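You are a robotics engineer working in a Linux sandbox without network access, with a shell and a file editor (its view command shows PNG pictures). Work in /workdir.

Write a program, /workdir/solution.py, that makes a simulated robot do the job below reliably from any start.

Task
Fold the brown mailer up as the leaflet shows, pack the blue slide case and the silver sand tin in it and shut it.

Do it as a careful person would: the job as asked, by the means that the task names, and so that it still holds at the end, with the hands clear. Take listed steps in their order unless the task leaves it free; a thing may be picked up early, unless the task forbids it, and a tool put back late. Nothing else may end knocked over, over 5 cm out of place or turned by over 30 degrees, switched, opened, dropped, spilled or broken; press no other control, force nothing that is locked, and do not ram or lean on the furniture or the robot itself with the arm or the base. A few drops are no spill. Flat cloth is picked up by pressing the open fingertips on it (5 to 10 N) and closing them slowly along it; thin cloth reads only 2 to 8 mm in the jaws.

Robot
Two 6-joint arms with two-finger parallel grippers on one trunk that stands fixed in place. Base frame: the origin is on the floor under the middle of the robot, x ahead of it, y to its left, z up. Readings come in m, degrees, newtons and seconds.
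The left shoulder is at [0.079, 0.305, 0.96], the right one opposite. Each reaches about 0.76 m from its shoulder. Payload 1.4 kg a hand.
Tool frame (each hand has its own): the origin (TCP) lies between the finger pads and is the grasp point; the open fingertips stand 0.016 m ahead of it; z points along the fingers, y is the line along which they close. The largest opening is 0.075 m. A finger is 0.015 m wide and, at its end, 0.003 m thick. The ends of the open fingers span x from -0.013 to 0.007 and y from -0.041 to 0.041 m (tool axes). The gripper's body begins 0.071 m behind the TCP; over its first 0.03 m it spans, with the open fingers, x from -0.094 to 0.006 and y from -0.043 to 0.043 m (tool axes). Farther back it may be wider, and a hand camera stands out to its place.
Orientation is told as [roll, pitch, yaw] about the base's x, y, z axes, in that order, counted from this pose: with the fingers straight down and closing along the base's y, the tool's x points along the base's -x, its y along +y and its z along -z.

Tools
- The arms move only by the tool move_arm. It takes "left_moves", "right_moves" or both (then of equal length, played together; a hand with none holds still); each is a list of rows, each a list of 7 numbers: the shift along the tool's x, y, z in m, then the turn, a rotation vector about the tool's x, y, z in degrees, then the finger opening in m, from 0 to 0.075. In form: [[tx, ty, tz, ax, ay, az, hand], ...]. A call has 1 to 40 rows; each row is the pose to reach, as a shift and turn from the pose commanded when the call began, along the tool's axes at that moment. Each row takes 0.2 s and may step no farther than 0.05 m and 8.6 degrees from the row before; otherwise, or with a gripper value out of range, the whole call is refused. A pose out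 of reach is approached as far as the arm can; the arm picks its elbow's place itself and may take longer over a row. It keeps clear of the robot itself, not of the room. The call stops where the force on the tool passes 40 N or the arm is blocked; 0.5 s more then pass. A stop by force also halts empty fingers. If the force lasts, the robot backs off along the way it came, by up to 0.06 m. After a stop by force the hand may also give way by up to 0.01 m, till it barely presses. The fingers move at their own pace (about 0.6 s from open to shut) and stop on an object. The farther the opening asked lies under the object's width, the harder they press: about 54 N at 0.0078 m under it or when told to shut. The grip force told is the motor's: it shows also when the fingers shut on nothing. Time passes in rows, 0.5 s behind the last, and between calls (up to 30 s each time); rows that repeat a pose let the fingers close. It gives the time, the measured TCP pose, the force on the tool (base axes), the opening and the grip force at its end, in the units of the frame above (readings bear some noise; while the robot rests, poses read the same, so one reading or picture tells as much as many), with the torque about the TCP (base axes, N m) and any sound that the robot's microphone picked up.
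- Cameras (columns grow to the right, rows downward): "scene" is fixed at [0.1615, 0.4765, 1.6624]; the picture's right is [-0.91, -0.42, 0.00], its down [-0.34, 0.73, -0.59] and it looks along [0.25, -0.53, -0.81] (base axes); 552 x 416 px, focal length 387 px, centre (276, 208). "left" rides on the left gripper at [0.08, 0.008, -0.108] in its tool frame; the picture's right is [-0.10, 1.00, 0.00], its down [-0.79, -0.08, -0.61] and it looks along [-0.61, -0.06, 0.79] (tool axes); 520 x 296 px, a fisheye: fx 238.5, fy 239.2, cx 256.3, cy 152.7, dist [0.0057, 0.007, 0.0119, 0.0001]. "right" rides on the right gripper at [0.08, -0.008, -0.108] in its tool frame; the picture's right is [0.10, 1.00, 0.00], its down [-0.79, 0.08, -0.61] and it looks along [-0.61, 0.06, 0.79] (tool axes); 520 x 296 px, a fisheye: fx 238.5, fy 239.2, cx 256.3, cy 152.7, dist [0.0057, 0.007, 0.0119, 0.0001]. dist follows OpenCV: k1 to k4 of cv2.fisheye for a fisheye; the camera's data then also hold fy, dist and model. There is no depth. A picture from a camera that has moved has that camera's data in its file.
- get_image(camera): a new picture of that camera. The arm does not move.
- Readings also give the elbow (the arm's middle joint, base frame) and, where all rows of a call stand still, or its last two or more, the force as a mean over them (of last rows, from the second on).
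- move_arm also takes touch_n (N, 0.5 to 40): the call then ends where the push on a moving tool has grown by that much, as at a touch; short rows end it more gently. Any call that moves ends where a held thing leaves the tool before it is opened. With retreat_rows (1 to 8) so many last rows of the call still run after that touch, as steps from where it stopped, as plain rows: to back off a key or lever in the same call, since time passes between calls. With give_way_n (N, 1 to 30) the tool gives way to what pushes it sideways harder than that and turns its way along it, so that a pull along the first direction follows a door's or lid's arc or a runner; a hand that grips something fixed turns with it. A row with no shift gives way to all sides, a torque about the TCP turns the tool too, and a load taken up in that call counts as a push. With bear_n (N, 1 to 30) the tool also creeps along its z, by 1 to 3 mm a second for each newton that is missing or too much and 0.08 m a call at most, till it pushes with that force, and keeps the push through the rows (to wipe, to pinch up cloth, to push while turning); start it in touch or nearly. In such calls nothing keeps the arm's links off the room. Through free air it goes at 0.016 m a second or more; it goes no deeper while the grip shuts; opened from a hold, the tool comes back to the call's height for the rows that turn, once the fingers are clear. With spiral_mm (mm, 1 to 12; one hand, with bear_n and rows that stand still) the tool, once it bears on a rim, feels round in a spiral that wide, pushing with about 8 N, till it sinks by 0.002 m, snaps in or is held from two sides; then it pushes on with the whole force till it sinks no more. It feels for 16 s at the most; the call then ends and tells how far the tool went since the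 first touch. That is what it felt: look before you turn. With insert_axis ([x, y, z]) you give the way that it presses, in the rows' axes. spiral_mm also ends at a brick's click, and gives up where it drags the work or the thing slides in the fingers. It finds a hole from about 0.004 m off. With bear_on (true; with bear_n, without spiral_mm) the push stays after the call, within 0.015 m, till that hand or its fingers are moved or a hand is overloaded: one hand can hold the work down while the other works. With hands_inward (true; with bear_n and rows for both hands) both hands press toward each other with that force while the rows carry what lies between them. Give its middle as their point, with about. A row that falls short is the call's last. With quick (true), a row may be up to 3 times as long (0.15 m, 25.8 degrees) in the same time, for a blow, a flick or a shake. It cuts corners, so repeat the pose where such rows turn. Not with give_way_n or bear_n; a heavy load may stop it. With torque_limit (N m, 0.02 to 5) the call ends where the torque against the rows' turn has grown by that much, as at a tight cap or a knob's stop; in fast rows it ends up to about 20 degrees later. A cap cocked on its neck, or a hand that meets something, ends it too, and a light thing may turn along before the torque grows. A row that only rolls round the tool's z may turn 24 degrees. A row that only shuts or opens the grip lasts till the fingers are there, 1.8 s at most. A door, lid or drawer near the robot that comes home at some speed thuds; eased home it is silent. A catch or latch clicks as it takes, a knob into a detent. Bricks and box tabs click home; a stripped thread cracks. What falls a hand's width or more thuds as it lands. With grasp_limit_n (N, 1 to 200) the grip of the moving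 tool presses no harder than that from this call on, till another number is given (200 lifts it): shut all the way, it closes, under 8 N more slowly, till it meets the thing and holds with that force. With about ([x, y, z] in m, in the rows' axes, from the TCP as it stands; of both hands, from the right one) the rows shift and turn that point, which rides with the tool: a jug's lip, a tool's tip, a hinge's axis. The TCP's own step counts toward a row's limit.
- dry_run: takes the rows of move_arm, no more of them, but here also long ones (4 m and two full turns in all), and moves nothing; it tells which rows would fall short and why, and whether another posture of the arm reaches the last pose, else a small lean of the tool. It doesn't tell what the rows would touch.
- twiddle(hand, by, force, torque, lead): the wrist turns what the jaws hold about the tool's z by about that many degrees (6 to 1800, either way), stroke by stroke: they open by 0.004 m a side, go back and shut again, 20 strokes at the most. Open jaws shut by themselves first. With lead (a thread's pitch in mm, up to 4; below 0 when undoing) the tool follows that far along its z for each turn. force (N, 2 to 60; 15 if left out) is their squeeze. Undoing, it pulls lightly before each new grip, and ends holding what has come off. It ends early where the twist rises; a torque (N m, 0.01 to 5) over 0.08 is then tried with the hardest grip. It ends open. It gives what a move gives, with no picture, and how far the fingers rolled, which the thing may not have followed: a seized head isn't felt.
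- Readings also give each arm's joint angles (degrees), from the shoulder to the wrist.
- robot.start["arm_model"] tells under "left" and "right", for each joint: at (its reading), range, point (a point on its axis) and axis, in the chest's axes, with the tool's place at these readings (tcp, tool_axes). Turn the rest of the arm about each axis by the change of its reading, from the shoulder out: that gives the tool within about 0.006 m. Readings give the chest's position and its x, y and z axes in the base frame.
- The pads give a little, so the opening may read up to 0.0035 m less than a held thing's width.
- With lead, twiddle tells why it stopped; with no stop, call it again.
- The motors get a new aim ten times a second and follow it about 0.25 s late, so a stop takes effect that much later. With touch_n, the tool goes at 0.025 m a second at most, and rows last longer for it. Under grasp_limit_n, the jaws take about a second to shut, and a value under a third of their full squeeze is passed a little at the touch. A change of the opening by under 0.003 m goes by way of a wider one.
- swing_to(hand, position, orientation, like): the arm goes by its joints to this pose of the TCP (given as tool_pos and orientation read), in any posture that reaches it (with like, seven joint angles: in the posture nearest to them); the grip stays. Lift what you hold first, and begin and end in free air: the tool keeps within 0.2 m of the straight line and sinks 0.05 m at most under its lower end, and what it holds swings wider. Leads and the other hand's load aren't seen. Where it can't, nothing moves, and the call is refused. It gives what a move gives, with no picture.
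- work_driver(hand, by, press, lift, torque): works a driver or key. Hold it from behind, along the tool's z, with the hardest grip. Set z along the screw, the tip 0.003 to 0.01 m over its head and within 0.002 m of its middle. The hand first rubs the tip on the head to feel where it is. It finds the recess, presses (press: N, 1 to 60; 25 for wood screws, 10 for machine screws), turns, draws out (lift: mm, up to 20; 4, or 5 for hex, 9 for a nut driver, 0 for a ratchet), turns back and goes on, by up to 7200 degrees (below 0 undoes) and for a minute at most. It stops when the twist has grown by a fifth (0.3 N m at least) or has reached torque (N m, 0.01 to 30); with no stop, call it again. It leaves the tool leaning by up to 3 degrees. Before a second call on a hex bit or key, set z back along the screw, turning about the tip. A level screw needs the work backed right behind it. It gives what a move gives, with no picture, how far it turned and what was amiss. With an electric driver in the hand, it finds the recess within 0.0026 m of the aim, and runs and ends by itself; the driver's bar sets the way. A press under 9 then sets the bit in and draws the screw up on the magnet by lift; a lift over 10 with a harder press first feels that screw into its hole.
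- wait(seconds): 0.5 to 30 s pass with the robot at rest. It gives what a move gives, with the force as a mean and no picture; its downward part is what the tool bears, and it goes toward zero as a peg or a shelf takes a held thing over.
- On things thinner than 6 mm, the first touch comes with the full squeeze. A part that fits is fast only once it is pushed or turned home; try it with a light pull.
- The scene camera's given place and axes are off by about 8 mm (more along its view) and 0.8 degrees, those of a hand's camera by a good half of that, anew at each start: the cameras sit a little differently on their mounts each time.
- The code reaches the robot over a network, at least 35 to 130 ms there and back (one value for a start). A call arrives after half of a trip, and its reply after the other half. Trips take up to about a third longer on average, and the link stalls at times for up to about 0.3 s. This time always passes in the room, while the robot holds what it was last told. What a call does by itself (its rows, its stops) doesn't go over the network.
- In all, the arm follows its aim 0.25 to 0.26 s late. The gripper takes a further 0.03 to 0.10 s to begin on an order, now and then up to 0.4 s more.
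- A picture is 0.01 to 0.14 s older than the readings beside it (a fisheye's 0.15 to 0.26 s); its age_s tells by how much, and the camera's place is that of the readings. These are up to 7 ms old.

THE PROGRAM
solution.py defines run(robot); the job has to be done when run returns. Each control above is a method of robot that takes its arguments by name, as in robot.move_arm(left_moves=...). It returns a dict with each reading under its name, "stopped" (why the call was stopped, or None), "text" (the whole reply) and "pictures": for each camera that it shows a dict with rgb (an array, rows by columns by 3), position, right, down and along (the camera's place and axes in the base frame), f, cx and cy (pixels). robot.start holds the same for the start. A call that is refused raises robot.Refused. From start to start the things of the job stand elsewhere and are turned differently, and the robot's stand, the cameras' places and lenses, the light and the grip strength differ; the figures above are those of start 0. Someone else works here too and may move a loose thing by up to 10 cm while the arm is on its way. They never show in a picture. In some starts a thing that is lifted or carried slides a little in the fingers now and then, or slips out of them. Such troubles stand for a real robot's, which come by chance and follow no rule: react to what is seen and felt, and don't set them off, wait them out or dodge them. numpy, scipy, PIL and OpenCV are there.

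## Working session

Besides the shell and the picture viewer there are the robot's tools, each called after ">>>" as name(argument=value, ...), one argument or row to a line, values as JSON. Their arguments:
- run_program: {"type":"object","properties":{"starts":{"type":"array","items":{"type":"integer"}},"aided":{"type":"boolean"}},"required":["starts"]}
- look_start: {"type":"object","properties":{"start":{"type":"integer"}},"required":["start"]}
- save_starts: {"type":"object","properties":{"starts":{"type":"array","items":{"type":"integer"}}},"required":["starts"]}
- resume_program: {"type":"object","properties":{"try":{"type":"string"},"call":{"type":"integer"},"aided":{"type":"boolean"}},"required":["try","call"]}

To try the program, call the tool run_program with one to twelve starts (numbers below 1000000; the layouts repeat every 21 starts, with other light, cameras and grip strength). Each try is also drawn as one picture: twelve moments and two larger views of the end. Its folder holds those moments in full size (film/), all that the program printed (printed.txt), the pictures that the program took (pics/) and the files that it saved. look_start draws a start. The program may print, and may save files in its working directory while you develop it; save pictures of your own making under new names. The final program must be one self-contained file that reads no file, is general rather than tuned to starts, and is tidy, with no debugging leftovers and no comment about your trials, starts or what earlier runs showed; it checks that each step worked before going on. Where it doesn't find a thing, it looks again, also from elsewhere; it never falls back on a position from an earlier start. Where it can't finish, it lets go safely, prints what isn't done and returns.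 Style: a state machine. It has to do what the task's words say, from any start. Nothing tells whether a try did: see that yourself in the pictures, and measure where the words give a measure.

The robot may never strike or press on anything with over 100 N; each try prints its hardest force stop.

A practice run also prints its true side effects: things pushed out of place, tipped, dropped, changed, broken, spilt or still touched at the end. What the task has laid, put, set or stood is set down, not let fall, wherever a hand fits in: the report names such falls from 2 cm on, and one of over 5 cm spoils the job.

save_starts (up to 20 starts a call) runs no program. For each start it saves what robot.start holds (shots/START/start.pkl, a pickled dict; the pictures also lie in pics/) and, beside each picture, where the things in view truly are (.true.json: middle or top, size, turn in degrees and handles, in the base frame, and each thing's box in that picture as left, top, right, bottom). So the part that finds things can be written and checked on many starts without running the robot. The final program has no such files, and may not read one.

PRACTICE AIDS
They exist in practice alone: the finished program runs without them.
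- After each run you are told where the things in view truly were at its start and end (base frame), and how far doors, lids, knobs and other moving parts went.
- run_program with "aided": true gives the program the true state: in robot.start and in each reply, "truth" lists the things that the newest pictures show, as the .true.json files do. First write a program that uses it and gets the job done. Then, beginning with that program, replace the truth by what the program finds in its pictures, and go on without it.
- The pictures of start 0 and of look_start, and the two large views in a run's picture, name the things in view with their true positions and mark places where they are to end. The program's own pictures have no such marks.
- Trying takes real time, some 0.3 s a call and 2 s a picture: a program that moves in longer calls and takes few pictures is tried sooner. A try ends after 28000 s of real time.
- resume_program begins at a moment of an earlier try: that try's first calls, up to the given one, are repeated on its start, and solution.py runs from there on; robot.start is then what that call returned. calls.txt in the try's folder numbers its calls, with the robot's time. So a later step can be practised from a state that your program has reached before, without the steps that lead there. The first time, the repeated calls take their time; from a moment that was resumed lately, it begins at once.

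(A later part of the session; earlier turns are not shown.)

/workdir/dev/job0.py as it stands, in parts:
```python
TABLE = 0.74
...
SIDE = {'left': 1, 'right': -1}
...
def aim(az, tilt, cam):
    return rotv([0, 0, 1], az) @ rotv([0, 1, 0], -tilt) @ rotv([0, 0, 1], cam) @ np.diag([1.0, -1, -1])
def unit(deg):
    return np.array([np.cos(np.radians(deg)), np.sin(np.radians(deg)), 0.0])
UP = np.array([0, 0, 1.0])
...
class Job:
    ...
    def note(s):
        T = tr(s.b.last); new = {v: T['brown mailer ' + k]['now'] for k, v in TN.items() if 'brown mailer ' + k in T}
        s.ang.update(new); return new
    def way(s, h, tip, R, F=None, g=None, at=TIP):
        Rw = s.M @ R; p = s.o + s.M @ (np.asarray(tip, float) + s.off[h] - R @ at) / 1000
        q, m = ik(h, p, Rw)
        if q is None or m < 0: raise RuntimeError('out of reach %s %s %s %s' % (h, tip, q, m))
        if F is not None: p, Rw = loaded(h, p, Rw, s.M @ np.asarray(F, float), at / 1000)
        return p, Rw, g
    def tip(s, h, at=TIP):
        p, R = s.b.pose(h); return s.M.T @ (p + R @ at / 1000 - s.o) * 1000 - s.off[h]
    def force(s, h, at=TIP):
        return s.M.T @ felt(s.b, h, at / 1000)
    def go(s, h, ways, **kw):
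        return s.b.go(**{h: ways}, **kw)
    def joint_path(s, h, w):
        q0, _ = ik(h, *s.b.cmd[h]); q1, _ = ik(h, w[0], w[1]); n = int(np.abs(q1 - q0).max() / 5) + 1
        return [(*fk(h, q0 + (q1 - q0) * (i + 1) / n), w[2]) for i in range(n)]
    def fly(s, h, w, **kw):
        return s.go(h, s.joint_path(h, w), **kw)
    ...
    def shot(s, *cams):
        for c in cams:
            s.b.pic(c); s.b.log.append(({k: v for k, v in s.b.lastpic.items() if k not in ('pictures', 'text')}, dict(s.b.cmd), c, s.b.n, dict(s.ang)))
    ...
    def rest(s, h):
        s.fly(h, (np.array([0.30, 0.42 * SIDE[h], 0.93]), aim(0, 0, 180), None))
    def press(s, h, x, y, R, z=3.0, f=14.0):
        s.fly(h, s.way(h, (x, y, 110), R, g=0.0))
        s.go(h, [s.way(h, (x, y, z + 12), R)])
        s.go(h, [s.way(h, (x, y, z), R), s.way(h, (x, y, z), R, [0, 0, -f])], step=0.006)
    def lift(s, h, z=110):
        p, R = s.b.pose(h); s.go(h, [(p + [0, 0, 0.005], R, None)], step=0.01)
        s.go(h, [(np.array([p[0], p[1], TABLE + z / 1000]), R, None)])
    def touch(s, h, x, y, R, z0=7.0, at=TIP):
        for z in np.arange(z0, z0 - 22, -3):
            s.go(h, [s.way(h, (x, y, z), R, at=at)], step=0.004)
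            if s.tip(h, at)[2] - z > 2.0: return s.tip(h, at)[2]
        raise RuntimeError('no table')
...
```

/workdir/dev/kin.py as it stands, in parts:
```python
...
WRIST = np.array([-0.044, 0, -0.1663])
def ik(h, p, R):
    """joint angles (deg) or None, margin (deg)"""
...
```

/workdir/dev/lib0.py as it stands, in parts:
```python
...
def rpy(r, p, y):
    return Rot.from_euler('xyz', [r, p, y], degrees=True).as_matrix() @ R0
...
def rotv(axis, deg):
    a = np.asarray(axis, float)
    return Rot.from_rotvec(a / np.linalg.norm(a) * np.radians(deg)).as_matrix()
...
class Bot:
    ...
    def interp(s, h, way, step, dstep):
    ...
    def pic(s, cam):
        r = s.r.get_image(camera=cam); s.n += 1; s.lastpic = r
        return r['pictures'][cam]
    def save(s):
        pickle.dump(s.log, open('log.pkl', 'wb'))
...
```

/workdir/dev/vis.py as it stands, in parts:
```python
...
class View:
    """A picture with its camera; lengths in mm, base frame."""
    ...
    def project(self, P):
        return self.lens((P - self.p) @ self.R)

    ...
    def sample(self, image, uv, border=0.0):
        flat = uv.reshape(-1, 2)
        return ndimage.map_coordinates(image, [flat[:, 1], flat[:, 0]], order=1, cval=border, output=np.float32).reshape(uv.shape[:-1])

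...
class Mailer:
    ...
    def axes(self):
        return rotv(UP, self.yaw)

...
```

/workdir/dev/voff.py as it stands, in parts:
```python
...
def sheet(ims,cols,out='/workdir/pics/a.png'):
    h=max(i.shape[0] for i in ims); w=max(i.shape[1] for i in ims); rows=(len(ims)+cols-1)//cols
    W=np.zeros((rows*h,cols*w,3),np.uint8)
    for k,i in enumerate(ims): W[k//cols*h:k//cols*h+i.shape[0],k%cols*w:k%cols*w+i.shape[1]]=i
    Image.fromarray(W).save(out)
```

View /workdir/pics/a.png

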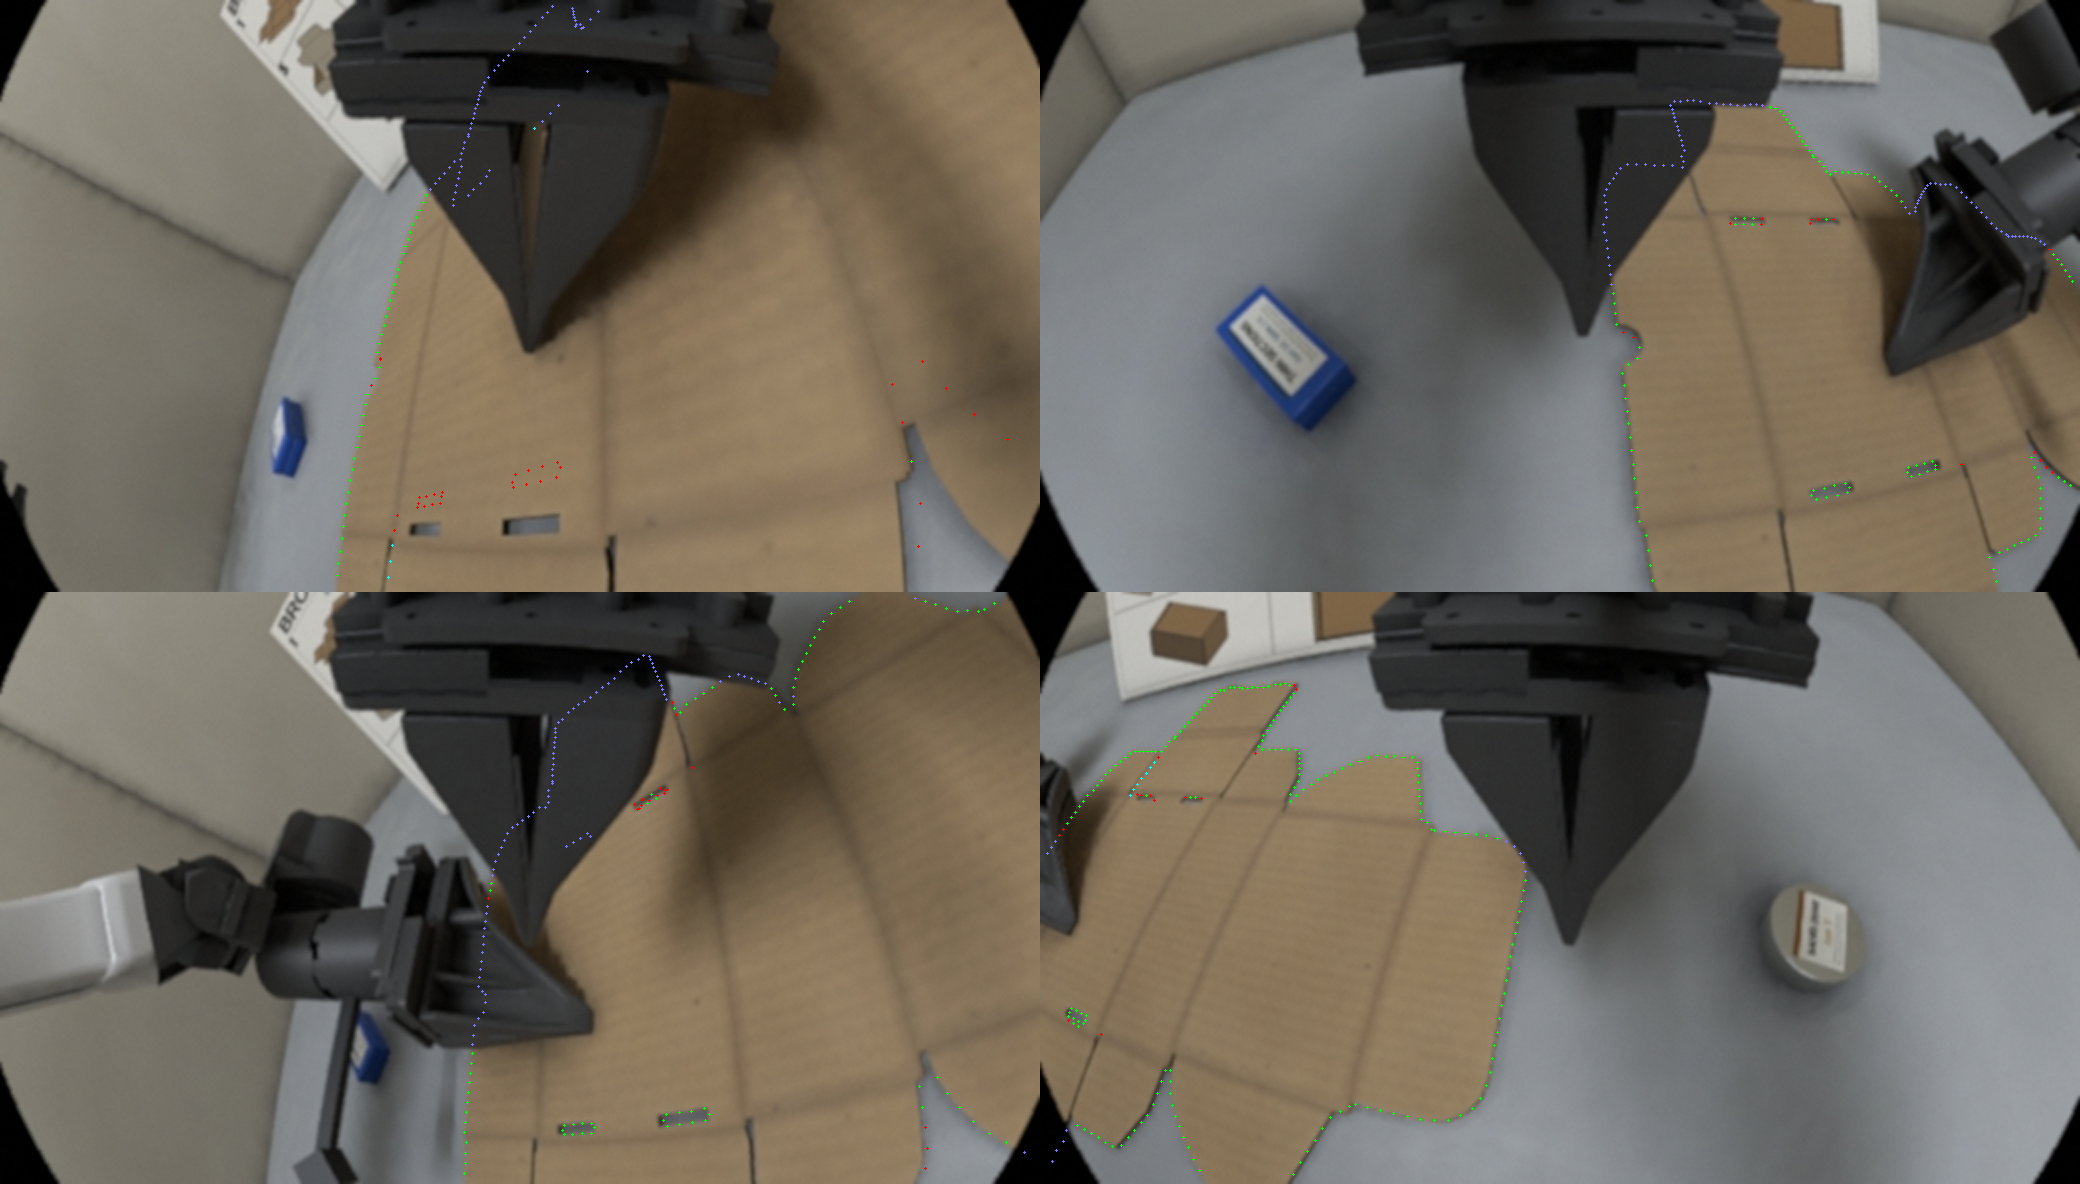

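```bash
cd /workdir; cat > dev/e7.py <<'E'
def trial(s, h, hinge, az, length, cam, name, tilt=0, g=0.0, pre=5.0, follow=0.0, down=1.5, roll=0, pics=False, upto=33):
    d = unit(az); Rf = lambda a: rotv(d, roll) @ aim(az, tilt - follow * a, cam); R = Rf(0); hinge = np.array([*hinge, 0.0]); start = hinge - d * (length + 6)
    at = np.array([0.0, (-37.5 if g else 2.0) * np.sign((R.T @ d)[1]), 16.0]); W = lambda p, F=None, R=R, g=None: s.way(h, p, R, F, g, at)
    s.fly(h, W(start + 60 * UP, g=g)); s.go(h, [W(start + 12 * UP)], hold=1)
    z0 = s.touch(h, *start[:2], R, z0=4, at=at)
    edge = hinge - d * (length - 5) + z0 * UP
    s.go(h, [W(start + z0 * UP, -down * UP), W(edge, d - down * UP), W(edge, pre * d - down * UP)], step=0.004)
    edge = edge + d * ((s.tip(h, at) - edge) @ d)
    s.go(h, [W(edge, pre * d - down * UP)], step=0.004); t = s.tip(h, at); out = 'z0 %.1f push %s F%s:' % (z0, t.round(1), s.force(h, at).round(1))
    if pics: s.shot(h)
    edge = edge + d * ((s.tip(h, at) - edge) @ d); c = edge + d * length
    for a in range(3, upto + 1, 3):
        t = np.radians(a); u = -d * np.cos(t) + UP * np.sin(t); v = d * np.sin(t) + UP * np.cos(t); Ra = Rf(a)
        s.go(h, [W(c + length * u, -pre * u + v * min(1.2, a / 12), Ra)], step=0.004)
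        ang = s.note().get(name, -9); out += ' %.1f/%.1f' % (ang, s.tip(h, at)[2] - z0 - length * np.sin(np.radians(ang)))
        if pics and a in (9, 15): s.shot(h)
        if ang < a - 9: break
    s.go(h, [W(c + (length + 10) * u, R=Ra), W(start - d * 10 + 50 * UP)], step=0.015)
    print('tilt', tilt, 'g', g, 'pre', pre, 'fol', follow, 'down', down, 'roll', roll, out, 'rest', s.note().get(name))
    return s.note().get(name, 0)
def run(robot):
    j = Job(robot); b = j.b
    s = 1 if j.M[1, 1] > 0 else -1
    B, A = ('left', 'right') if s > 0 else ('right', 'left')
    camA, camB = 90 * s, -90 * s
    x = -32 * s
    j.press(B, x, 25, aim(-90, 50, camB), f=18)
    for kw in (dict(pre=2.5, pics=True), dict(tilt=10), dict(tilt=8, g=0.075, pre=2.5), dict(tilt=-10), dict(pre=9), dict(down=5), dict(follow=1.0), dict(roll=5), dict(roll=-5)):
        if trial(j, A, (x, -54.1), 90, 63.2, camA, 'front', upto=21, **kw) > 3: break
    j.lift(B); j.rest(A); j.rest(B); b.save()
E
./mk e7.py
```

```text
(no output)
```

>>> run_program(
  starts=[6],
  aided=true,
)

```text
start 6: the program ran to its end; ended at 95 s after 84 calls; force stops 0; side effects: none; picture: runs/017_start6/film.png
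truly, at the start (base frame, m): brown mailer middle [0.461, 0.053, 0.741], turned 172.0 degrees; blue slide case middle [0.496, 0.336, 0.749], turned 46.0 degrees; brown mailer inside top [0.46, 0.049, 0.743], turned 172.0 degrees; silver sand tin middle [0.424, -0.367, 0.749], turned -23.0 degrees; brown mailer right lid wing middle [0.337, -0.1, 0.741], turned to 0.0 degrees (shut 90.0, open 0.0); brown mailer right back ear middle [0.341, -0.014, 0.741], turned to 0.0 degrees (shut 90.0, open 0.0); brown mailer lid middle [0.436, -0.114, 0.741], turned to -0.0 degrees (shut 90.0, open 0.0); brown mailer tuck flap middle [0.424, -0.194, 0.741], turned to -0.0 degrees (shut 90.0, open 0.0); brown mailer back wall middle [0.448, -0.032, 0.741], turned to -0.0 degrees (shut 90.0, open 0.0); brown mailer right outer wall middle [0.342, 0.071, 0.741], turned to -0.0 degrees (shut 90.0, open 0.0); brown mailer right wall top middle [0.308, 0.076, 0.741], turned to 0.0 degrees (shut 90.0, open 0.0); brown mailer right inner wall middle [0.274, 0.081, 0.741], turned to 0.0 degrees (shut 90.0, open 0.0); brown mailer left lid wing middle [0.535, -0.129, 0.741], turned to 0.0 degrees (shut 90.0, open 0.0); brown mailer left back ear middle [0.556, -0.046, 0.741], turned to 0.0 degrees (shut 90.0, open 0.0); brown mailer right front ear middle [0.366, 0.152, 0.741], turned to -0.0 degrees (shut 90.0, open 0.0); brown mailer front wall middle [0.473, 0.137, 0.741], turned to 0.0 degrees (shut 90.0, open 0.0)
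truly, at the end (base frame, m): brown mailer middle [0.461, 0.052, 0.741], turned 172.0 degrees; blue slide case middle [0.496, 0.336, 0.749], turned 46.0 degrees; brown mailer inside top [0.46, 0.048, 0.743], turned 172.0 degrees; silver sand tin middle [0.424, -0.367, 0.749], turned -23.0 degrees; brown mailer tuck flap middle [0.426, -0.195, 0.742], turned to 0.0 degrees (shut 90.0, open 0.0); brown mailer right front ear middle [0.365, 0.151, 0.744], turned to 0.0 degrees (shut 90.0, open 0.0); brown mailer right lid wing middle [0.338, -0.102, 0.742], turned to 0.0 degrees (shut 90.0, open 0.0); brown mailer lid middle [0.437, -0.116, 0.742], turned to -0.0 degrees (shut 90.0, open 0.0); brown mailer front wall middle [0.473, 0.136, 0.744], turned to 4.0 degrees (shut 90.0, open 0.0); brown mailer right inner wall middle [0.273, 0.079, 0.742], turned to -0.0 degrees (shut 90.0, open 0.0); brown mailer right wall top middle [0.307, 0.074, 0.742], turned to -0.0 degrees (shut 90.0, open 0.0); brown mailer right outer wall middle [0.342, 0.069, 0.742], turned to 0.0 degrees (shut 90.0, open 0.0); brown mailer left lid wing middle [0.536, -0.13, 0.742], turned to -0.0 degrees (shut 90.0, open 0.0); brown mailer right back ear middle [0.341, -0.016, 0.742], turned to 0.0 degrees (shut 90.0, open 0.0); brown mailer back wall middle [0.449, -0.033, 0.742], turned to 0.0 degrees (shut 90.0, open 0.0); brown mailer left front ear middle [0.58, 0.12, 0.744], turned to -0.0 degrees (shut 90.0, open 0.0)
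truly, parts that move: brown mailer right lid wing turns from 90 (shut) to 0 (open) degrees: 0 at the start, 0 to 0 on the way, 0 at the end; brown mailer right back ear turns from 90 (shut) to 0 (open) degrees: 0 at the start, 0 to 0 on the way, 0 at the end; brown mailer lid turns from 90 (shut) to 0 (open) degrees: -0 at the start, -0 to -0 on the way, -0 at the end; brown mailer tuck flap turns from 90 (shut) to 0 (open) degrees: -0 at the start, -0 to -0 on the way, 0 at the end; brown mailer back wall turns from 90 (shut) to 0 (open) degrees: -0 at the start, -0 to -0 on the way, 0 at the end; brown mailer right outer wall turns from 90 (shut) to 0 (open) degrees: -0 at the start, -0 to -0 on the way, 0 at the end; brown mailer right wall top turns from 90 (shut) to 0 (open) degrees: 0 at the start, 0 to 0 on the way, -0 at the end; brown mailer right inner wall turns from 90 (shut) to 0 (open) degrees: 0 at the start, 0 to 0 on the way, -0 at the end
tilt 0 g 0.0 pre 2.5 fol 0.0 down 1.5 roll 0 z0 -1.8 push [  32.1 -113.8   -1.1] F[ 0.   2.8 -2.2]: 0.0/1.8 1.9/1.8 5.2/1.7 7.6/2.9 -0.0/15.5 rest -0.0
tilt 10 g 0.0 pre 5.0 fol 0.0 down 1.5 roll 0 z0 -1.5 push [  31.2 -112.1   -0.4] F[ 0.2  5.3 -2.6]: -0.0/1.8 1.0/2.0 3.5/2.1 6.9/2.5 9.6/2.3 0.0/19.6 rest 0.0
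tilt 8 g 0.075 pre 2.5 fol 0.0 down 1.5 roll 0 z0 -1.2 push [  33.2 -112.4   -0.8] F[-0.   2.7 -1.9]: 0.4/1.2 3.2/1.3 0.9/7.7 0.9/12.0 rest 0.9
tilt -10 g 0.0 pre 5.0 fol 0.0 down 1.5 roll 0 z0 -1.6 push [  31.7 -113.2   -1.1] F[ 0.1  5.2 -1.9]: 1.3/1.0 4.0/0.7 7.0/0.7 9.8/1.0 12.3/0.9 14.0/0.8 17.4/1.0 rest 2.0
tilt 0 g 0.0 pre 9 fol 0.0 down 1.5 roll 0 z0 -1.3 push [  31.7 -109.8   -0.8] F[ 0.4  9.3 -2.1]: 2.4/-1.0 4.3/-0.7 6.9/-0.9 9.8/-1.0 12.9/-1.0 14.8/-0.5 17.3/-1.0 rest 4.0
```

```bash
cd /workdir
python3 - <<'E'
exec(open('/workdir/dev/voff.py').read())
for s in range(0,20,3):
    st=pickle.load(open(f'shots/{s}/start.pkl','rb'))
    for h in ('left','right'):
        c=st['pictures'][h]; p=np.array(st[h+'_tool_pos']); R=rpy(*st[h+'_orientation'])
        print(s,h,(R.T@(np.array(c['position'])-p)*1000).round(1),(R.T@np.array(c['along'])).round(3),c['f'],c['cx'],c['cy'],c['rgb'].shape,st[h+'_grip_width'])
print([k for k in st]); print({k:v for k,v in st['pictures']['scene'].items() if k!='rgb'})
ims=[]
for h in ('left','right'):
    D=np.mean([View(pickle.load(open(f'shots/{s}/start.pkl','rb'))['pictures'][h]).dark for s in range(20)],0)
    ims.append(np.dstack([(D*255).astype(np.uint8)]*3))
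    ims.append(pickle.load(open(f'shots/3/start.pkl','rb'))['pictures'][h]['rgb'])
sheet(ims,2)
E
```

```text
0 left [  79.9    7.3 -107. ] [-0.609 -0.061  0.791] 238.5 256.3 152.7 (296, 520, 3) 0.0751
0 right [  80.1   -8.3 -108. ] [-0.609  0.059  0.791] 238.5 256.3 152.7 (296, 520, 3) 0.0751
3 left [  79.     8.1 -107.1] [-0.608 -0.059  0.792] 238.5 256.3 152.7 (296, 520, 3) 0.0748
3 right [  79.8   -8.  -107.9] [-0.609  0.061  0.791] 238.5 256.3 152.7 (296, 520, 3) 0.0749
6 left [  79.6    7.2 -107.3] [-0.61  -0.06   0.791] 238.5 256.3 152.7 (296, 520, 3) 0.075
6 right [  79.9   -7.9 -107.7] [-0.609  0.058  0.791] 238.5 256.3 152.7 (296, 520, 3) 0.075
9 left [  80.5    7.7 -107.2] [-0.608 -0.059  0.792] 238.5 256.3 152.7 (296, 520, 3) 0.0748
9 right [  80.2   -7.6 -107.7] [-0.609  0.059  0.791] 238.5 256.3 152.7 (296, 520, 3) 0.075
12 left [  80.3    7.3 -107.2] [-0.609 -0.058  0.791] 238.5 256.3 152.7 (296, 520, 3) 0.075
12 right [  80.    -7.8 -107.8] [-0.608  0.06   0.792] 238.5 256.3 152.7 (296, 520, 3) 0.0749
15 left [  80.3    7.7 -107.1] [-0.61  -0.059  0.79 ] 238.5 256.3 152.7 (296, 520, 3) 0.0751
15 right [  80.    -7.7 -107.9] [-0.61  0.06  0.79] 238.5 256.3 152.7 (296, 520, 3) 0.0749
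18 left [  80.3    7.7 -106.9] [-0.61  -0.059  0.791] 238.5 256.3 152.7 (296, 520, 3) 0.0747
18 right [  80.1   -7.8 -107.9] [-0.61   0.059  0.79 ] 238.5 256.3 152.7 (296, 520, 3) 0.075
['stopped', 'text', 'time', 'left_tool_pos', 'left_orientation', 'left_force', 'left_moment', 'left_grip_width', 'left_grasp_force', 'left_joint angles', 'left_elbow', 'right_tool_pos', 'right_orientation', 'right_force', 'right_moment', 'right_grip_width', 'right_grasp_force', 'right_joint angles', 'right_elbow', 'chest position', 'chest axes', 'pictures', 'arm_model']
{'position': array([-0.0904, -0.6169,  1.3797]), 'right': array([ 0.7289, -0.6847,  0.    ]), 'down': array([-0.4137, -0.4405, -0.7968]), 'along': array([ 0.5455,  0.5807, -0.6043]), 'f': 571.5, 'cx': 276.0, 'cy': 208.0, 'age_s': 0.063}
```

View /workdir/pics/a.png

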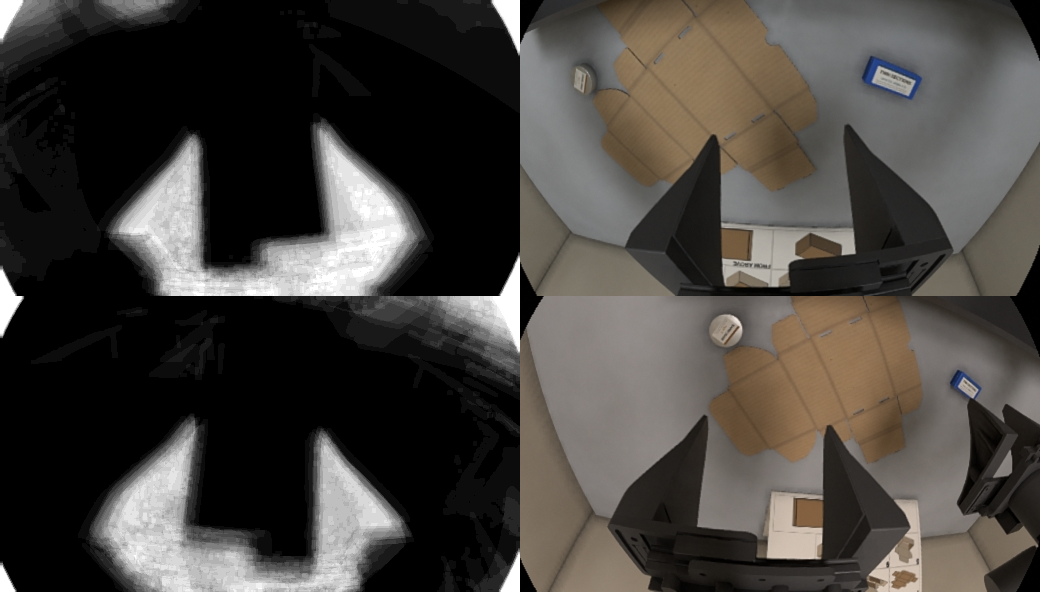

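```bash
cd /workdir; cat > dev/t_finger.py <<'E'
exec(open('/workdir/dev/voff.py').read())
MOUNT={'left':(np.array([80,8,-108.]),),'right':(np.array([80,-8,-108.]),)}
data=[]
for s in range(20):
    st=pickle.load(open(f'shots/{s}/start.pkl','rb'))
    for h in ('left','right'):
        v=View(st['pictures'][h]); R=rpy(*st[h+'_orientation'])
        v.R=R.T@v.R; v.p=MOUNT[h][0].copy(); v.grey=cv2.GaussianBlur(v.rgb.astype(np.float32).sum(2),(0,0),0.6); data.append((s,h,v))
T=np.arange(1.5,46,3.0)
yo=2+0.2*T+0.002*T**2; xi=-4-T
def pts(yo,xi):
    P=[];D=[];N=[]
    for sg in (1,-1):
        o=np.c_[np.full(len(T),7.),sg*(37.5+yo),16-T]; i=np.c_[xi,np.full(len(T),sg*37.5),16-T]
        for A,n in ((o,[0,sg,0]),(i,[0,-sg,0])):
            P.append(A); D.append(np.gradient(A,axis=0)); N.append(np.tile(n,(len(T),1)))
    return np.vstack(P),np.vstack(D),np.vstack(N).astype(float)
def meas(v,off,P,D,N,reach):
    uv=v.project(P-off); t=v.project(P-off+0.1*D)-uv; n=t[:,::-1]*[1,-1]/np.linalg.norm(t,axis=1)[:,None]
    n*=np.sign(((v.project(P-off+N)-uv)*n).sum(1))[:,None]
    st=np.arange(-reach-1,reach+2); g=v.sample(v.grey,uv[:,None]+st[None,:,None]*n[:,None]); r=(g[:,2:]-g[:,:-2])
    r=r*(g[:,:-2]<330)
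    b=np.clip(r.argmax(1),1,2*reach-1); k=np.arange(len(P)); a,bb,c=r[k,b-1],r[k,b],r[k,b+1]
    o=b-reach+np.clip(0.5*(a-c)/np.minimum(a-2*bb+c,-1e-6),-.5,.5)
    J=np.stack([((v.project(P-off-0.1*e)-uv)*n).sum(1)*10 for e in np.eye(3)],1)
    return o,np.clip((bb-20)/50,0,1),J
for it in range(8):
    P,D,N=pts(yo,xi); offs=[];res=[];ws=[];Js=[]
    for s,h,v in data:
        off=np.zeros(3)
        for reach in (14,8,5,3):
            o,w0,J=meas(v,off,P,D,N,reach); d=np.zeros(3)
            for sp in (reach,reach/2,max(reach/4,.7)):
                w=w0/(1+((o-J@d)/sp)**2)**2; d=np.linalg.solve((J.T*w)@J+np.eye(3)/25,J.T@(w*o)-off/25)
            off=off+d
        offs.append(off)
    offs=np.array(offs); mean=offs.mean(0)
    for (s,h,v),off in zip(data,offs):
        o,w0,J=meas(v,off-mean,P,D,N,6); res.append(np.where(w0>0.5,o,np.nan)); Js.append(J)
    res=np.array(res); J=np.mean(Js,0); n=len(T); med=np.nan_to_num(np.nanmedian(res,0))
    yo=yo+0.5*(med[:n]/-J[:n,1]+med[2*n:3*n]/J[2*n:3*n,1]); xi=xi+0.35*(med[n:2*n]/-J[n:2*n,0]+med[3*n:]/-J[3*n:,0])
    xi=np.polyval(np.polyfit(T,xi,3),T)
    print(it,mean.round(2),offs.std(0).round(2),'mad',np.nanmedian(np.abs(res-med)).round(2))
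print(yo.round(2).tolist()); print(xi.round(1).tolist()); print(med.round(1)); print(offs[::2].mean(0),offs[1::2].mean(0))
ims=[]
for k in (0,7,12,21):
    s,h,v=data[k]; im=cv2.resize(v.rgb,None,fx=2,fy=2,interpolation=cv2.INTER_CUBIC)
    for p in v.project(P-offs[k]): cv2.circle(im,tuple(np.round((p+.5)*2-.5).astype(int)),1,(0,255,0),-1)
    for p in v.project(np.array([[7,38.5,16],[7,-38.5,16]])-offs[k]): cv2.circle(im,tuple(np.round((p+.5)*2-.5).astype(int)),1,(255,0,0),-1)
    ims.append(im[200:480,280:780])
sheet(ims,2)
E
python3 dev/t_finger.py
```

```text
0 [-0.39  0.22  5.46] [2.83 2.98 3.7 ] mad 0.23
1 [-0.25  0.25  0.73] [2.91 2.98 4.01] mad 0.12
2 [-0.05  0.25  0.19] [2.92 2.98 4.03] mad 0.13
3 [-0.01  0.26  0.05] [2.92 2.98 4.04] mad 0.13
4 [0.   0.25 0.03] [2.92 2.98 4.04] mad 0.14
5 [0.   0.26 0.02] [2.92 2.98 4.04] mad 0.14
6 [0.   0.26 0.02] [2.92 2.98 4.04] mad 0.14
7 [0.   0.26 0.01] [2.92 2.98 4.04] mad 0.13
[-0.16, 2.78, 3.31, 3.83, 4.38, 4.89, 5.43, 5.96, 6.49, 7.12, 8.2, 9.48, 10.7, 11.94, 13.2]
[-4.2, -7.4, -10.3, -13.0, -15.4, -17.7, -19.8, -21.7, -23.6, -25.5, -27.3, -29.1, -31.0, -32.9, -34.9]
[-0.4 -0.3 -0.3 -0.3 -0.3 -0.3 -0.3 -0.3 -0.3 -0.3 -0.2 -0.2 -0.2 -0.2 -0.2  0.4  0.4  0.4  0.4  0.5  0.5  0.4  0.4  0.4  0.4  0.4  0.5  0.5  0.4  0.4 -0.1
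  0.3  0.3  0.3  0.3  0.3  0.3  0.3  0.3  0.3  0.2  0.2  0.2  0.2  0.2 -0.4 -0.4 -0.5 -0.5 -0.4 -0.4 -0.4 -0.4 -0.4 -0.5 -0.5 -0.4 -0.4 -0.3 -0.5]
[ 0.3238  0.2086 -0.5448] [-0.3213  0.3028  0.5654]
```

View /workdir/pics/a.png

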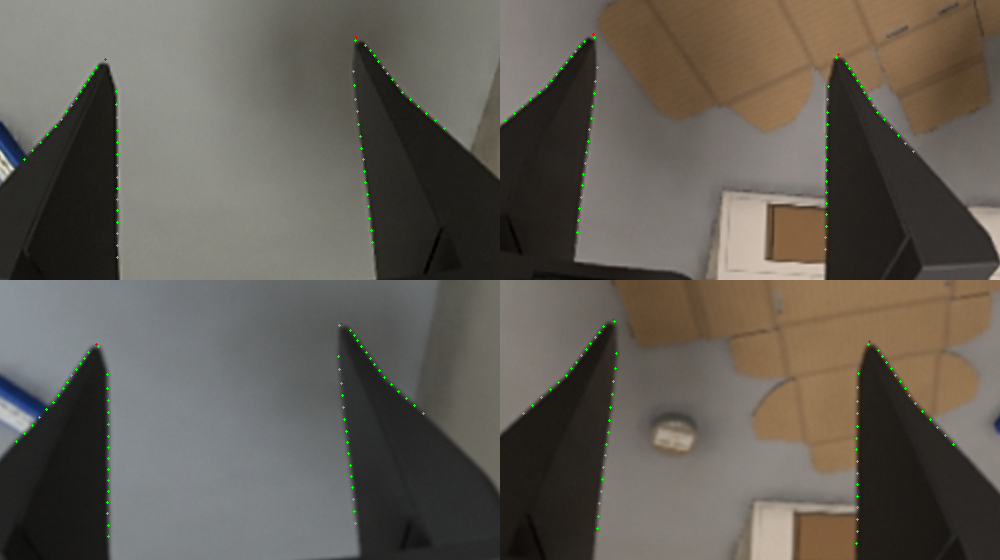

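```bash
cd /workdir; cat >> dev/vis.py <<'E'


def finger_outline():
    """Points on the open fingers' silhouettes as the hand's own camera sees them (tool frame): place, direction, outward."""
    up = np.arange(4.5, 46, 3.0)
    thick = np.interp(up, [4.5, 25.5, 28.5, 31.5, 43.5], [2.8, 6.5, 7.1, 8.2, 13.2])
    slant = np.interp(up, [4.5, 10.5, 16.5, 22.5, 43.5], [-7.4, -13.0, -17.7, -21.7, -34.9])
    lines = [(np.c_[x + 0 * up, s * (37.5 + y + 0 * up), 16 - up], [0, s * out, 0])
             for s in (1, -1) for x, y, out in ((7.0, thick, 1.0), (slant, 0.0, -1.0))]
    return (np.vstack([p for p, _ in lines]), np.vstack([np.gradient(p, axis=0) for p, _ in lines]),
            np.vstack([np.tile(n, (len(up), 1)) for _, n in lines]))


def mount_error(view, tcp, axes):
    """How far a hand's camera sits off its given place (mm, tool axes), from its open fingers; None if they aren't plain."""
    places, directions, outward = finger_outline()
    grey = cv2.GaussianBlur(view.rgb.astype(np.float32).sum(2), (0, 0), 0.6)
    error = np.zeros(3)
    for reach in (18, 10, 5, 3):
        def pixel(step):
            return view.project(tcp + (places + step - error) @ axes.T)
        uv = pixel(0)
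        tangent = pixel(0.1 * directions) - uv
        normal = tangent[:, ::-1] * [1, -1] / np.linalg.norm(tangent, axis=1)[:, None]
        normal *= np.sign(((pixel(outward) - uv) * normal).sum(1))[:, None]
        profile = view.sample(grey, uv[:, None] + np.arange(-reach - 1, reach + 2)[None, :, None] * normal[:, None])
        rise = (profile[:, 2:] - profile[:, :-2]) * (profile[:, :-2] < 330)
        best = np.clip(rise.argmax(1), 1, 2 * reach - 1)
        a, b, c = (rise[np.arange(len(uv)), best + k] for k in (-1, 0, 1))
        offset = best - reach + np.clip(0.5 * (a - c) / np.minimum(a - 2 * b + c, -1e-6), -0.5, 0.5)
        J = np.stack([((pixel(-0.1 * e) - uv) * normal).sum(1) * 10 for e in np.eye(3)], 1)
        move = np.zeros(3)
        for spread in (reach, reach / 2, max(reach / 4, 0.7)):
            w = np.clip((b - 20) / 50, 0, 1) / (1 + ((offset - J @ move) / spread) ** 2) ** 2
            move = np.linalg.solve((J.T * w) @ J + np.eye(3) / 25, J.T @ (w * offset) - error / 25)
        error += move
    return error if (w > 0.3).mean() > 0.6 else None
E
cat > dev/e8.py <<'E'
def run(robot):
    j = Job(robot); b = j.b; rng = np.random.default_rng(1); c = j.o + j.M @ [0, 0.05, 0]
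    for h in ('left', 'right'): j.rest(h)
    for h in ('left', 'right'):
        s = SIDE[h]; n = 0
        while n < 18:
            tilt = rng.choice([-25, 0, 25, 50, 80]); R = aim(-s * rng.uniform(0, 100), tilt, rng.uniform(-180, 180))
            p = np.array([c[0] + rng.uniform(-0.17, 0.07), c[1] + s * rng.uniform(-0.1, 0.22), TABLE + rng.uniform(0.07, 0.2)])
            q, m = ik(h, p, R)
            if m < 8: continue
            cam = p + R @ [0.08, 0, -0.108]; look = R @ [-0.45, 0, 0.89]
            low = min((p + R @ v)[2] for v in np.array([[-0.094, 0.045, -0.07], [-0.094, -0.045, -0.07], [0.1, 0, -0.11], [-0.044, 0, -0.2]]))
            if look[2] > -0.5 or cam[2] < TABLE + 0.16 or low < TABLE + 0.08 or (p + R @ [-0.094, 0, -0.2])[0] > c[0] + 0.13 or min(cam[0], (p + R @ WRIST)[0]) < 0.2: continue
            if np.linalg.norm((cam + look * (TABLE - cam[2]) / look[2] - c)[:2]) > 0.13: continue
            path = j.joint_path(h, (p, R, 0.075))
            if min((w[0] + w[1] @ v)[2] for w in path for v in np.array([[0, 0, 0.016], [0.1, 0, -0.11], [-0.094, 0, -0.07]])) < TABLE + 0.045 or max(w[0][0] for w in path) > c[0] + 0.15: continue
            j.go(h, path, hold=1); b.log.append(({k: v for k, v in b.last.items() if k not in ('pictures', 'text')}, dict(b.cmd), h)); b.pic(h); n += 1
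        j.rest(h)
    b.save()
E
./mk e8.py
```

```text
(no output)
```

>>> run_program(
  starts=[6,14],
  aided=true,
)

```text
start 6: the program ran to its end; ended at 196 s after 77 calls; force stops 0; side effects: none; picture: runs/018_start6/film.png
truly, at the start (base frame, m): brown mailer middle [0.461, 0.053, 0.741], turned 172.0 degrees; blue slide case middle [0.496, 0.336, 0.749], turned 46.0 degrees; brown mailer inside top [0.46, 0.049, 0.743], turned 172.0 degrees; silver sand tin middle [0.424, -0.367, 0.749], turned -23.0 degrees; brown mailer right lid wing middle [0.337, -0.1, 0.741], turned to 0.0 degrees (shut 90.0, open 0.0); brown mailer right back ear middle [0.341, -0.014, 0.741], turned to 0.0 degrees (shut 90.0, open 0.0); brown mailer lid middle [0.436, -0.114, 0.741], turned to -0.0 degrees (shut 90.0, open 0.0); brown mailer tuck flap middle [0.424, -0.194, 0.741], turned to -0.0 degrees (shut 90.0, open 0.0); brown mailer back wall middle [0.448, -0.032, 0.741], turned to -0.0 degrees (shut 90.0, open 0.0); brown mailer right outer wall middle [0.342, 0.071, 0.741], turned to -0.0 degrees (shut 90.0, open 0.0); brown mailer right wall top middle [0.308, 0.076, 0.741], turned to 0.0 degrees (shut 90.0, open 0.0); brown mailer right inner wall middle [0.274, 0.081, 0.741], turned to 0.0 degrees (shut 90.0, open 0.0); brown mailer left lid wing middle [0.535, -0.129, 0.741], turned to 0.0 degrees (shut 90.0, open 0.0); brown mailer left back ear middle [0.556, -0.046, 0.741], turned to 0.0 degrees (shut 90.0, open 0.0); brown mailer right front ear middle [0.366, 0.152, 0.741], turned to -0.0 degrees (shut 90.0, open 0.0); brown mailer front wall middle [0.473, 0.137, 0.741], turned to 0.0 degrees (shut 90.0, open 0.0)
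truly, at the end (base frame, m): brown mailer middle [0.461, 0.053, 0.741], turned 172.0 degrees; blue slide case middle [0.496, 0.336, 0.749], turned 46.0 degrees; brown mailer inside top [0.46, 0.049, 0.743], turned 172.0 degrees; silver sand tin middle [0.424, -0.367, 0.749], turned -23.0 degrees; brown mailer tuck flap middle [0.424, -0.194, 0.741], turned to -0.0 degrees (shut 90.0, open 0.0); brown mailer right front ear middle [0.366, 0.152, 0.741], turned to -0.0 degrees (shut 90.0, open 0.0); brown mailer right lid wing middle [0.337, -0.1, 0.741], turned to 0.0 degrees (shut 90.0, open 0.0); brown mailer lid middle [0.436, -0.114, 0.741], turned to -0.0 degrees (shut 90.0, open 0.0); brown mailer front wall middle [0.473, 0.137, 0.741], turned to 0.0 degrees (shut 90.0, open 0.0); brown mailer right inner wall middle [0.274, 0.081, 0.741], turned to 0.0 degrees (shut 90.0, open 0.0); brown mailer right wall top middle [0.308, 0.076, 0.741], turned to 0.0 degrees (shut 90.0, open 0.0); brown mailer right outer wall middle [0.342, 0.071, 0.741], turned to -0.0 degrees (shut 90.0, open 0.0); brown mailer left lid wing middle [0.535, -0.129, 0.741], turned to 0.0 degrees (shut 90.0, open 0.0); brown mailer right back ear middle [0.341, -0.014, 0.741], turned to 0.0 degrees (shut 90.0, open 0.0); brown mailer back wall middle [0.448, -0.032, 0.741], turned to -0.0 degrees (shut 90.0, open 0.0); brown mailer left front ear middle [0.581, 0.12, 0.741], turned to -0.0 degrees (shut 90.0, open 0.0)
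truly, parts that move: brown mailer right lid wing turns from 90 (shut) to 0 (open) degrees: 0 at the start, 0 to 0 on the way, 0 at the end; brown mailer right back ear turns from 90 (shut) to 0 (open) degrees: 0 at the start, 0 to 0 on the way, 0 at the end; brown mailer lid turns from 90 (shut) to 0 (open) degrees: -0 at the start, -0 to -0 on the way, -0 at the end; brown mailer tuck flap turns from 90 (shut) to 0 (open) degrees: -0 at the start, -0 to -0 on the way, -0 at the end; brown mailer back wall turns from 90 (shut) to 0 (open) degrees: -0 at the start, -0 to -0 on the way, -0 at the end; brown mailer right outer wall turns from 90 (shut) to 0 (open) degrees: -0 at the start, -0 to -0 on the way, -0 at the end; brown mailer right wall top turns from 90 (shut) to 0 (open) degrees: 0 at the start, 0 to 0 on the way, 0 at the end; brown mailer right inner wall turns from 90 (shut) to 0 (open) degrees: 0 at the start, 0 to 0 on the way, 0 at the end

start 14: the program ran to its end; ended at 177 s after 77 calls; force stops 0; side effects: none; picture: runs/018_start14/film.png
truly, at the start (base frame, m): brown mailer middle [0.417, -0.004, 0.741], turned -84.0 degrees; blue slide case middle [0.497, 0.274, 0.749], turned 174.0 degrees; brown mailer inside top [0.421, -0.004, 0.743], turned -84.0 degrees; silver sand tin middle [0.624, -0.222, 0.749], turned -44.0 degrees; brown mailer right inner wall middle [0.437, -0.192, 0.741], turned to 0.0 degrees (shut 90.0, open 0.0); brown mailer left inner wall middle [0.397, 0.184, 0.741], turned to 0.0 degrees (shut 90.0, open 0.0); brown mailer right wall top middle [0.434, -0.158, 0.741], turned to 0.0 degrees (shut 90.0, open 0.0); brown mailer left wall top middle [0.4, 0.15, 0.741], turned to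 0.0 degrees (shut 90.0, open 0.0); brown mailer right front ear middle [0.345, -0.122, 0.741], turned to -0.0 degrees (shut 90.0, open 0.0)
truly, at the end (base frame, m): brown mailer middle [0.417, -0.004, 0.741], turned -84.0 degrees; blue slide case middle [0.497, 0.274, 0.749], turned 174.0 degrees; brown mailer inside top [0.421, -0.004, 0.743], turned -84.0 degrees; silver sand tin middle [0.624, -0.222, 0.749], turned -44.0 degrees; brown mailer left inner wall middle [0.397, 0.184, 0.741], turned to 0.0 degrees (shut 90.0, open 0.0); brown mailer right inner wall middle [0.437, -0.192, 0.741], turned to 0.0 degrees (shut 90.0, open 0.0); brown mailer left wall top middle [0.4, 0.15, 0.741], turned to 0.0 degrees (shut 90.0, open 0.0); brown mailer right wall top middle [0.434, -0.158, 0.741], turned to 0.0 degrees (shut 90.0, open 0.0); brown mailer right front ear middle [0.345, -0.122, 0.741], turned to -0.0 degrees (shut 90.0, open 0.0); brown mailer left outer wall middle [0.404, 0.115, 0.741], turned to -0.0 degrees (shut 90.0, open 0.0); brown mailer left front ear middle [0.322, 0.095, 0.741], turned to -0.0 degrees (shut 90.0, open 0.0); brown mailer right outer wall middle [0.43, -0.124, 0.741], turned to -0.0 degrees (shut 90.0, open 0.0); brown mailer left back ear middle [0.489, 0.113, 0.741], turned to 0.0 degrees (shut 90.0, open 0.0); brown mailer right back ear middle [0.512, -0.103, 0.741], turned to 0.0 degrees (shut 90.0, open 0.0); brown mailer front wall middle [0.332, -0.014, 0.741], turned to 0.0 degrees (shut 90.0, open 0.0); brown mailer left lid wing middle [0.575, 0.114, 0.741], turned to 0.0 degrees (shut 90.0, open 0.0)
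truly, parts that move: brown mailer right inner wall turns from 90 (shut) to 0 (open) degrees: 0 at the start, 0 to 0 on the way, 0 at the end; brown mailer left inner wall turns from 90 (shut) to 0 (open) degrees: 0 at the start, 0 to 0 on the way, 0 at the end; brown mailer right wall top turns from 90 (shut) to 0 (open) degrees: 0 at the start, 0 to 0 on the way, 0 at the end; brown mailer left wall top turns from 90 (shut) to 0 (open) degrees: 0 at the start, 0 to 0 on the way, 0 at the end; brown mailer right front ear turns from 90 (shut) to 0 (open) degrees: -0 at the start, -0 to -0 on the way, -0 at the end; brown mailer left outer wall turns from 90 (shut) to 0 (open) degrees: -0 at the start, -0 to -0 on the way, -0 at the end; brown mailer left front ear turns from 90 (shut) to 0 (open) degrees: -0 at the start, -0 to -0 on the way, -0 at the end; brown mailer left back ear turns from 90 (shut) to 0 (open) degrees: 0 at the start, 0 to 0 on the way, 0 at the end
```

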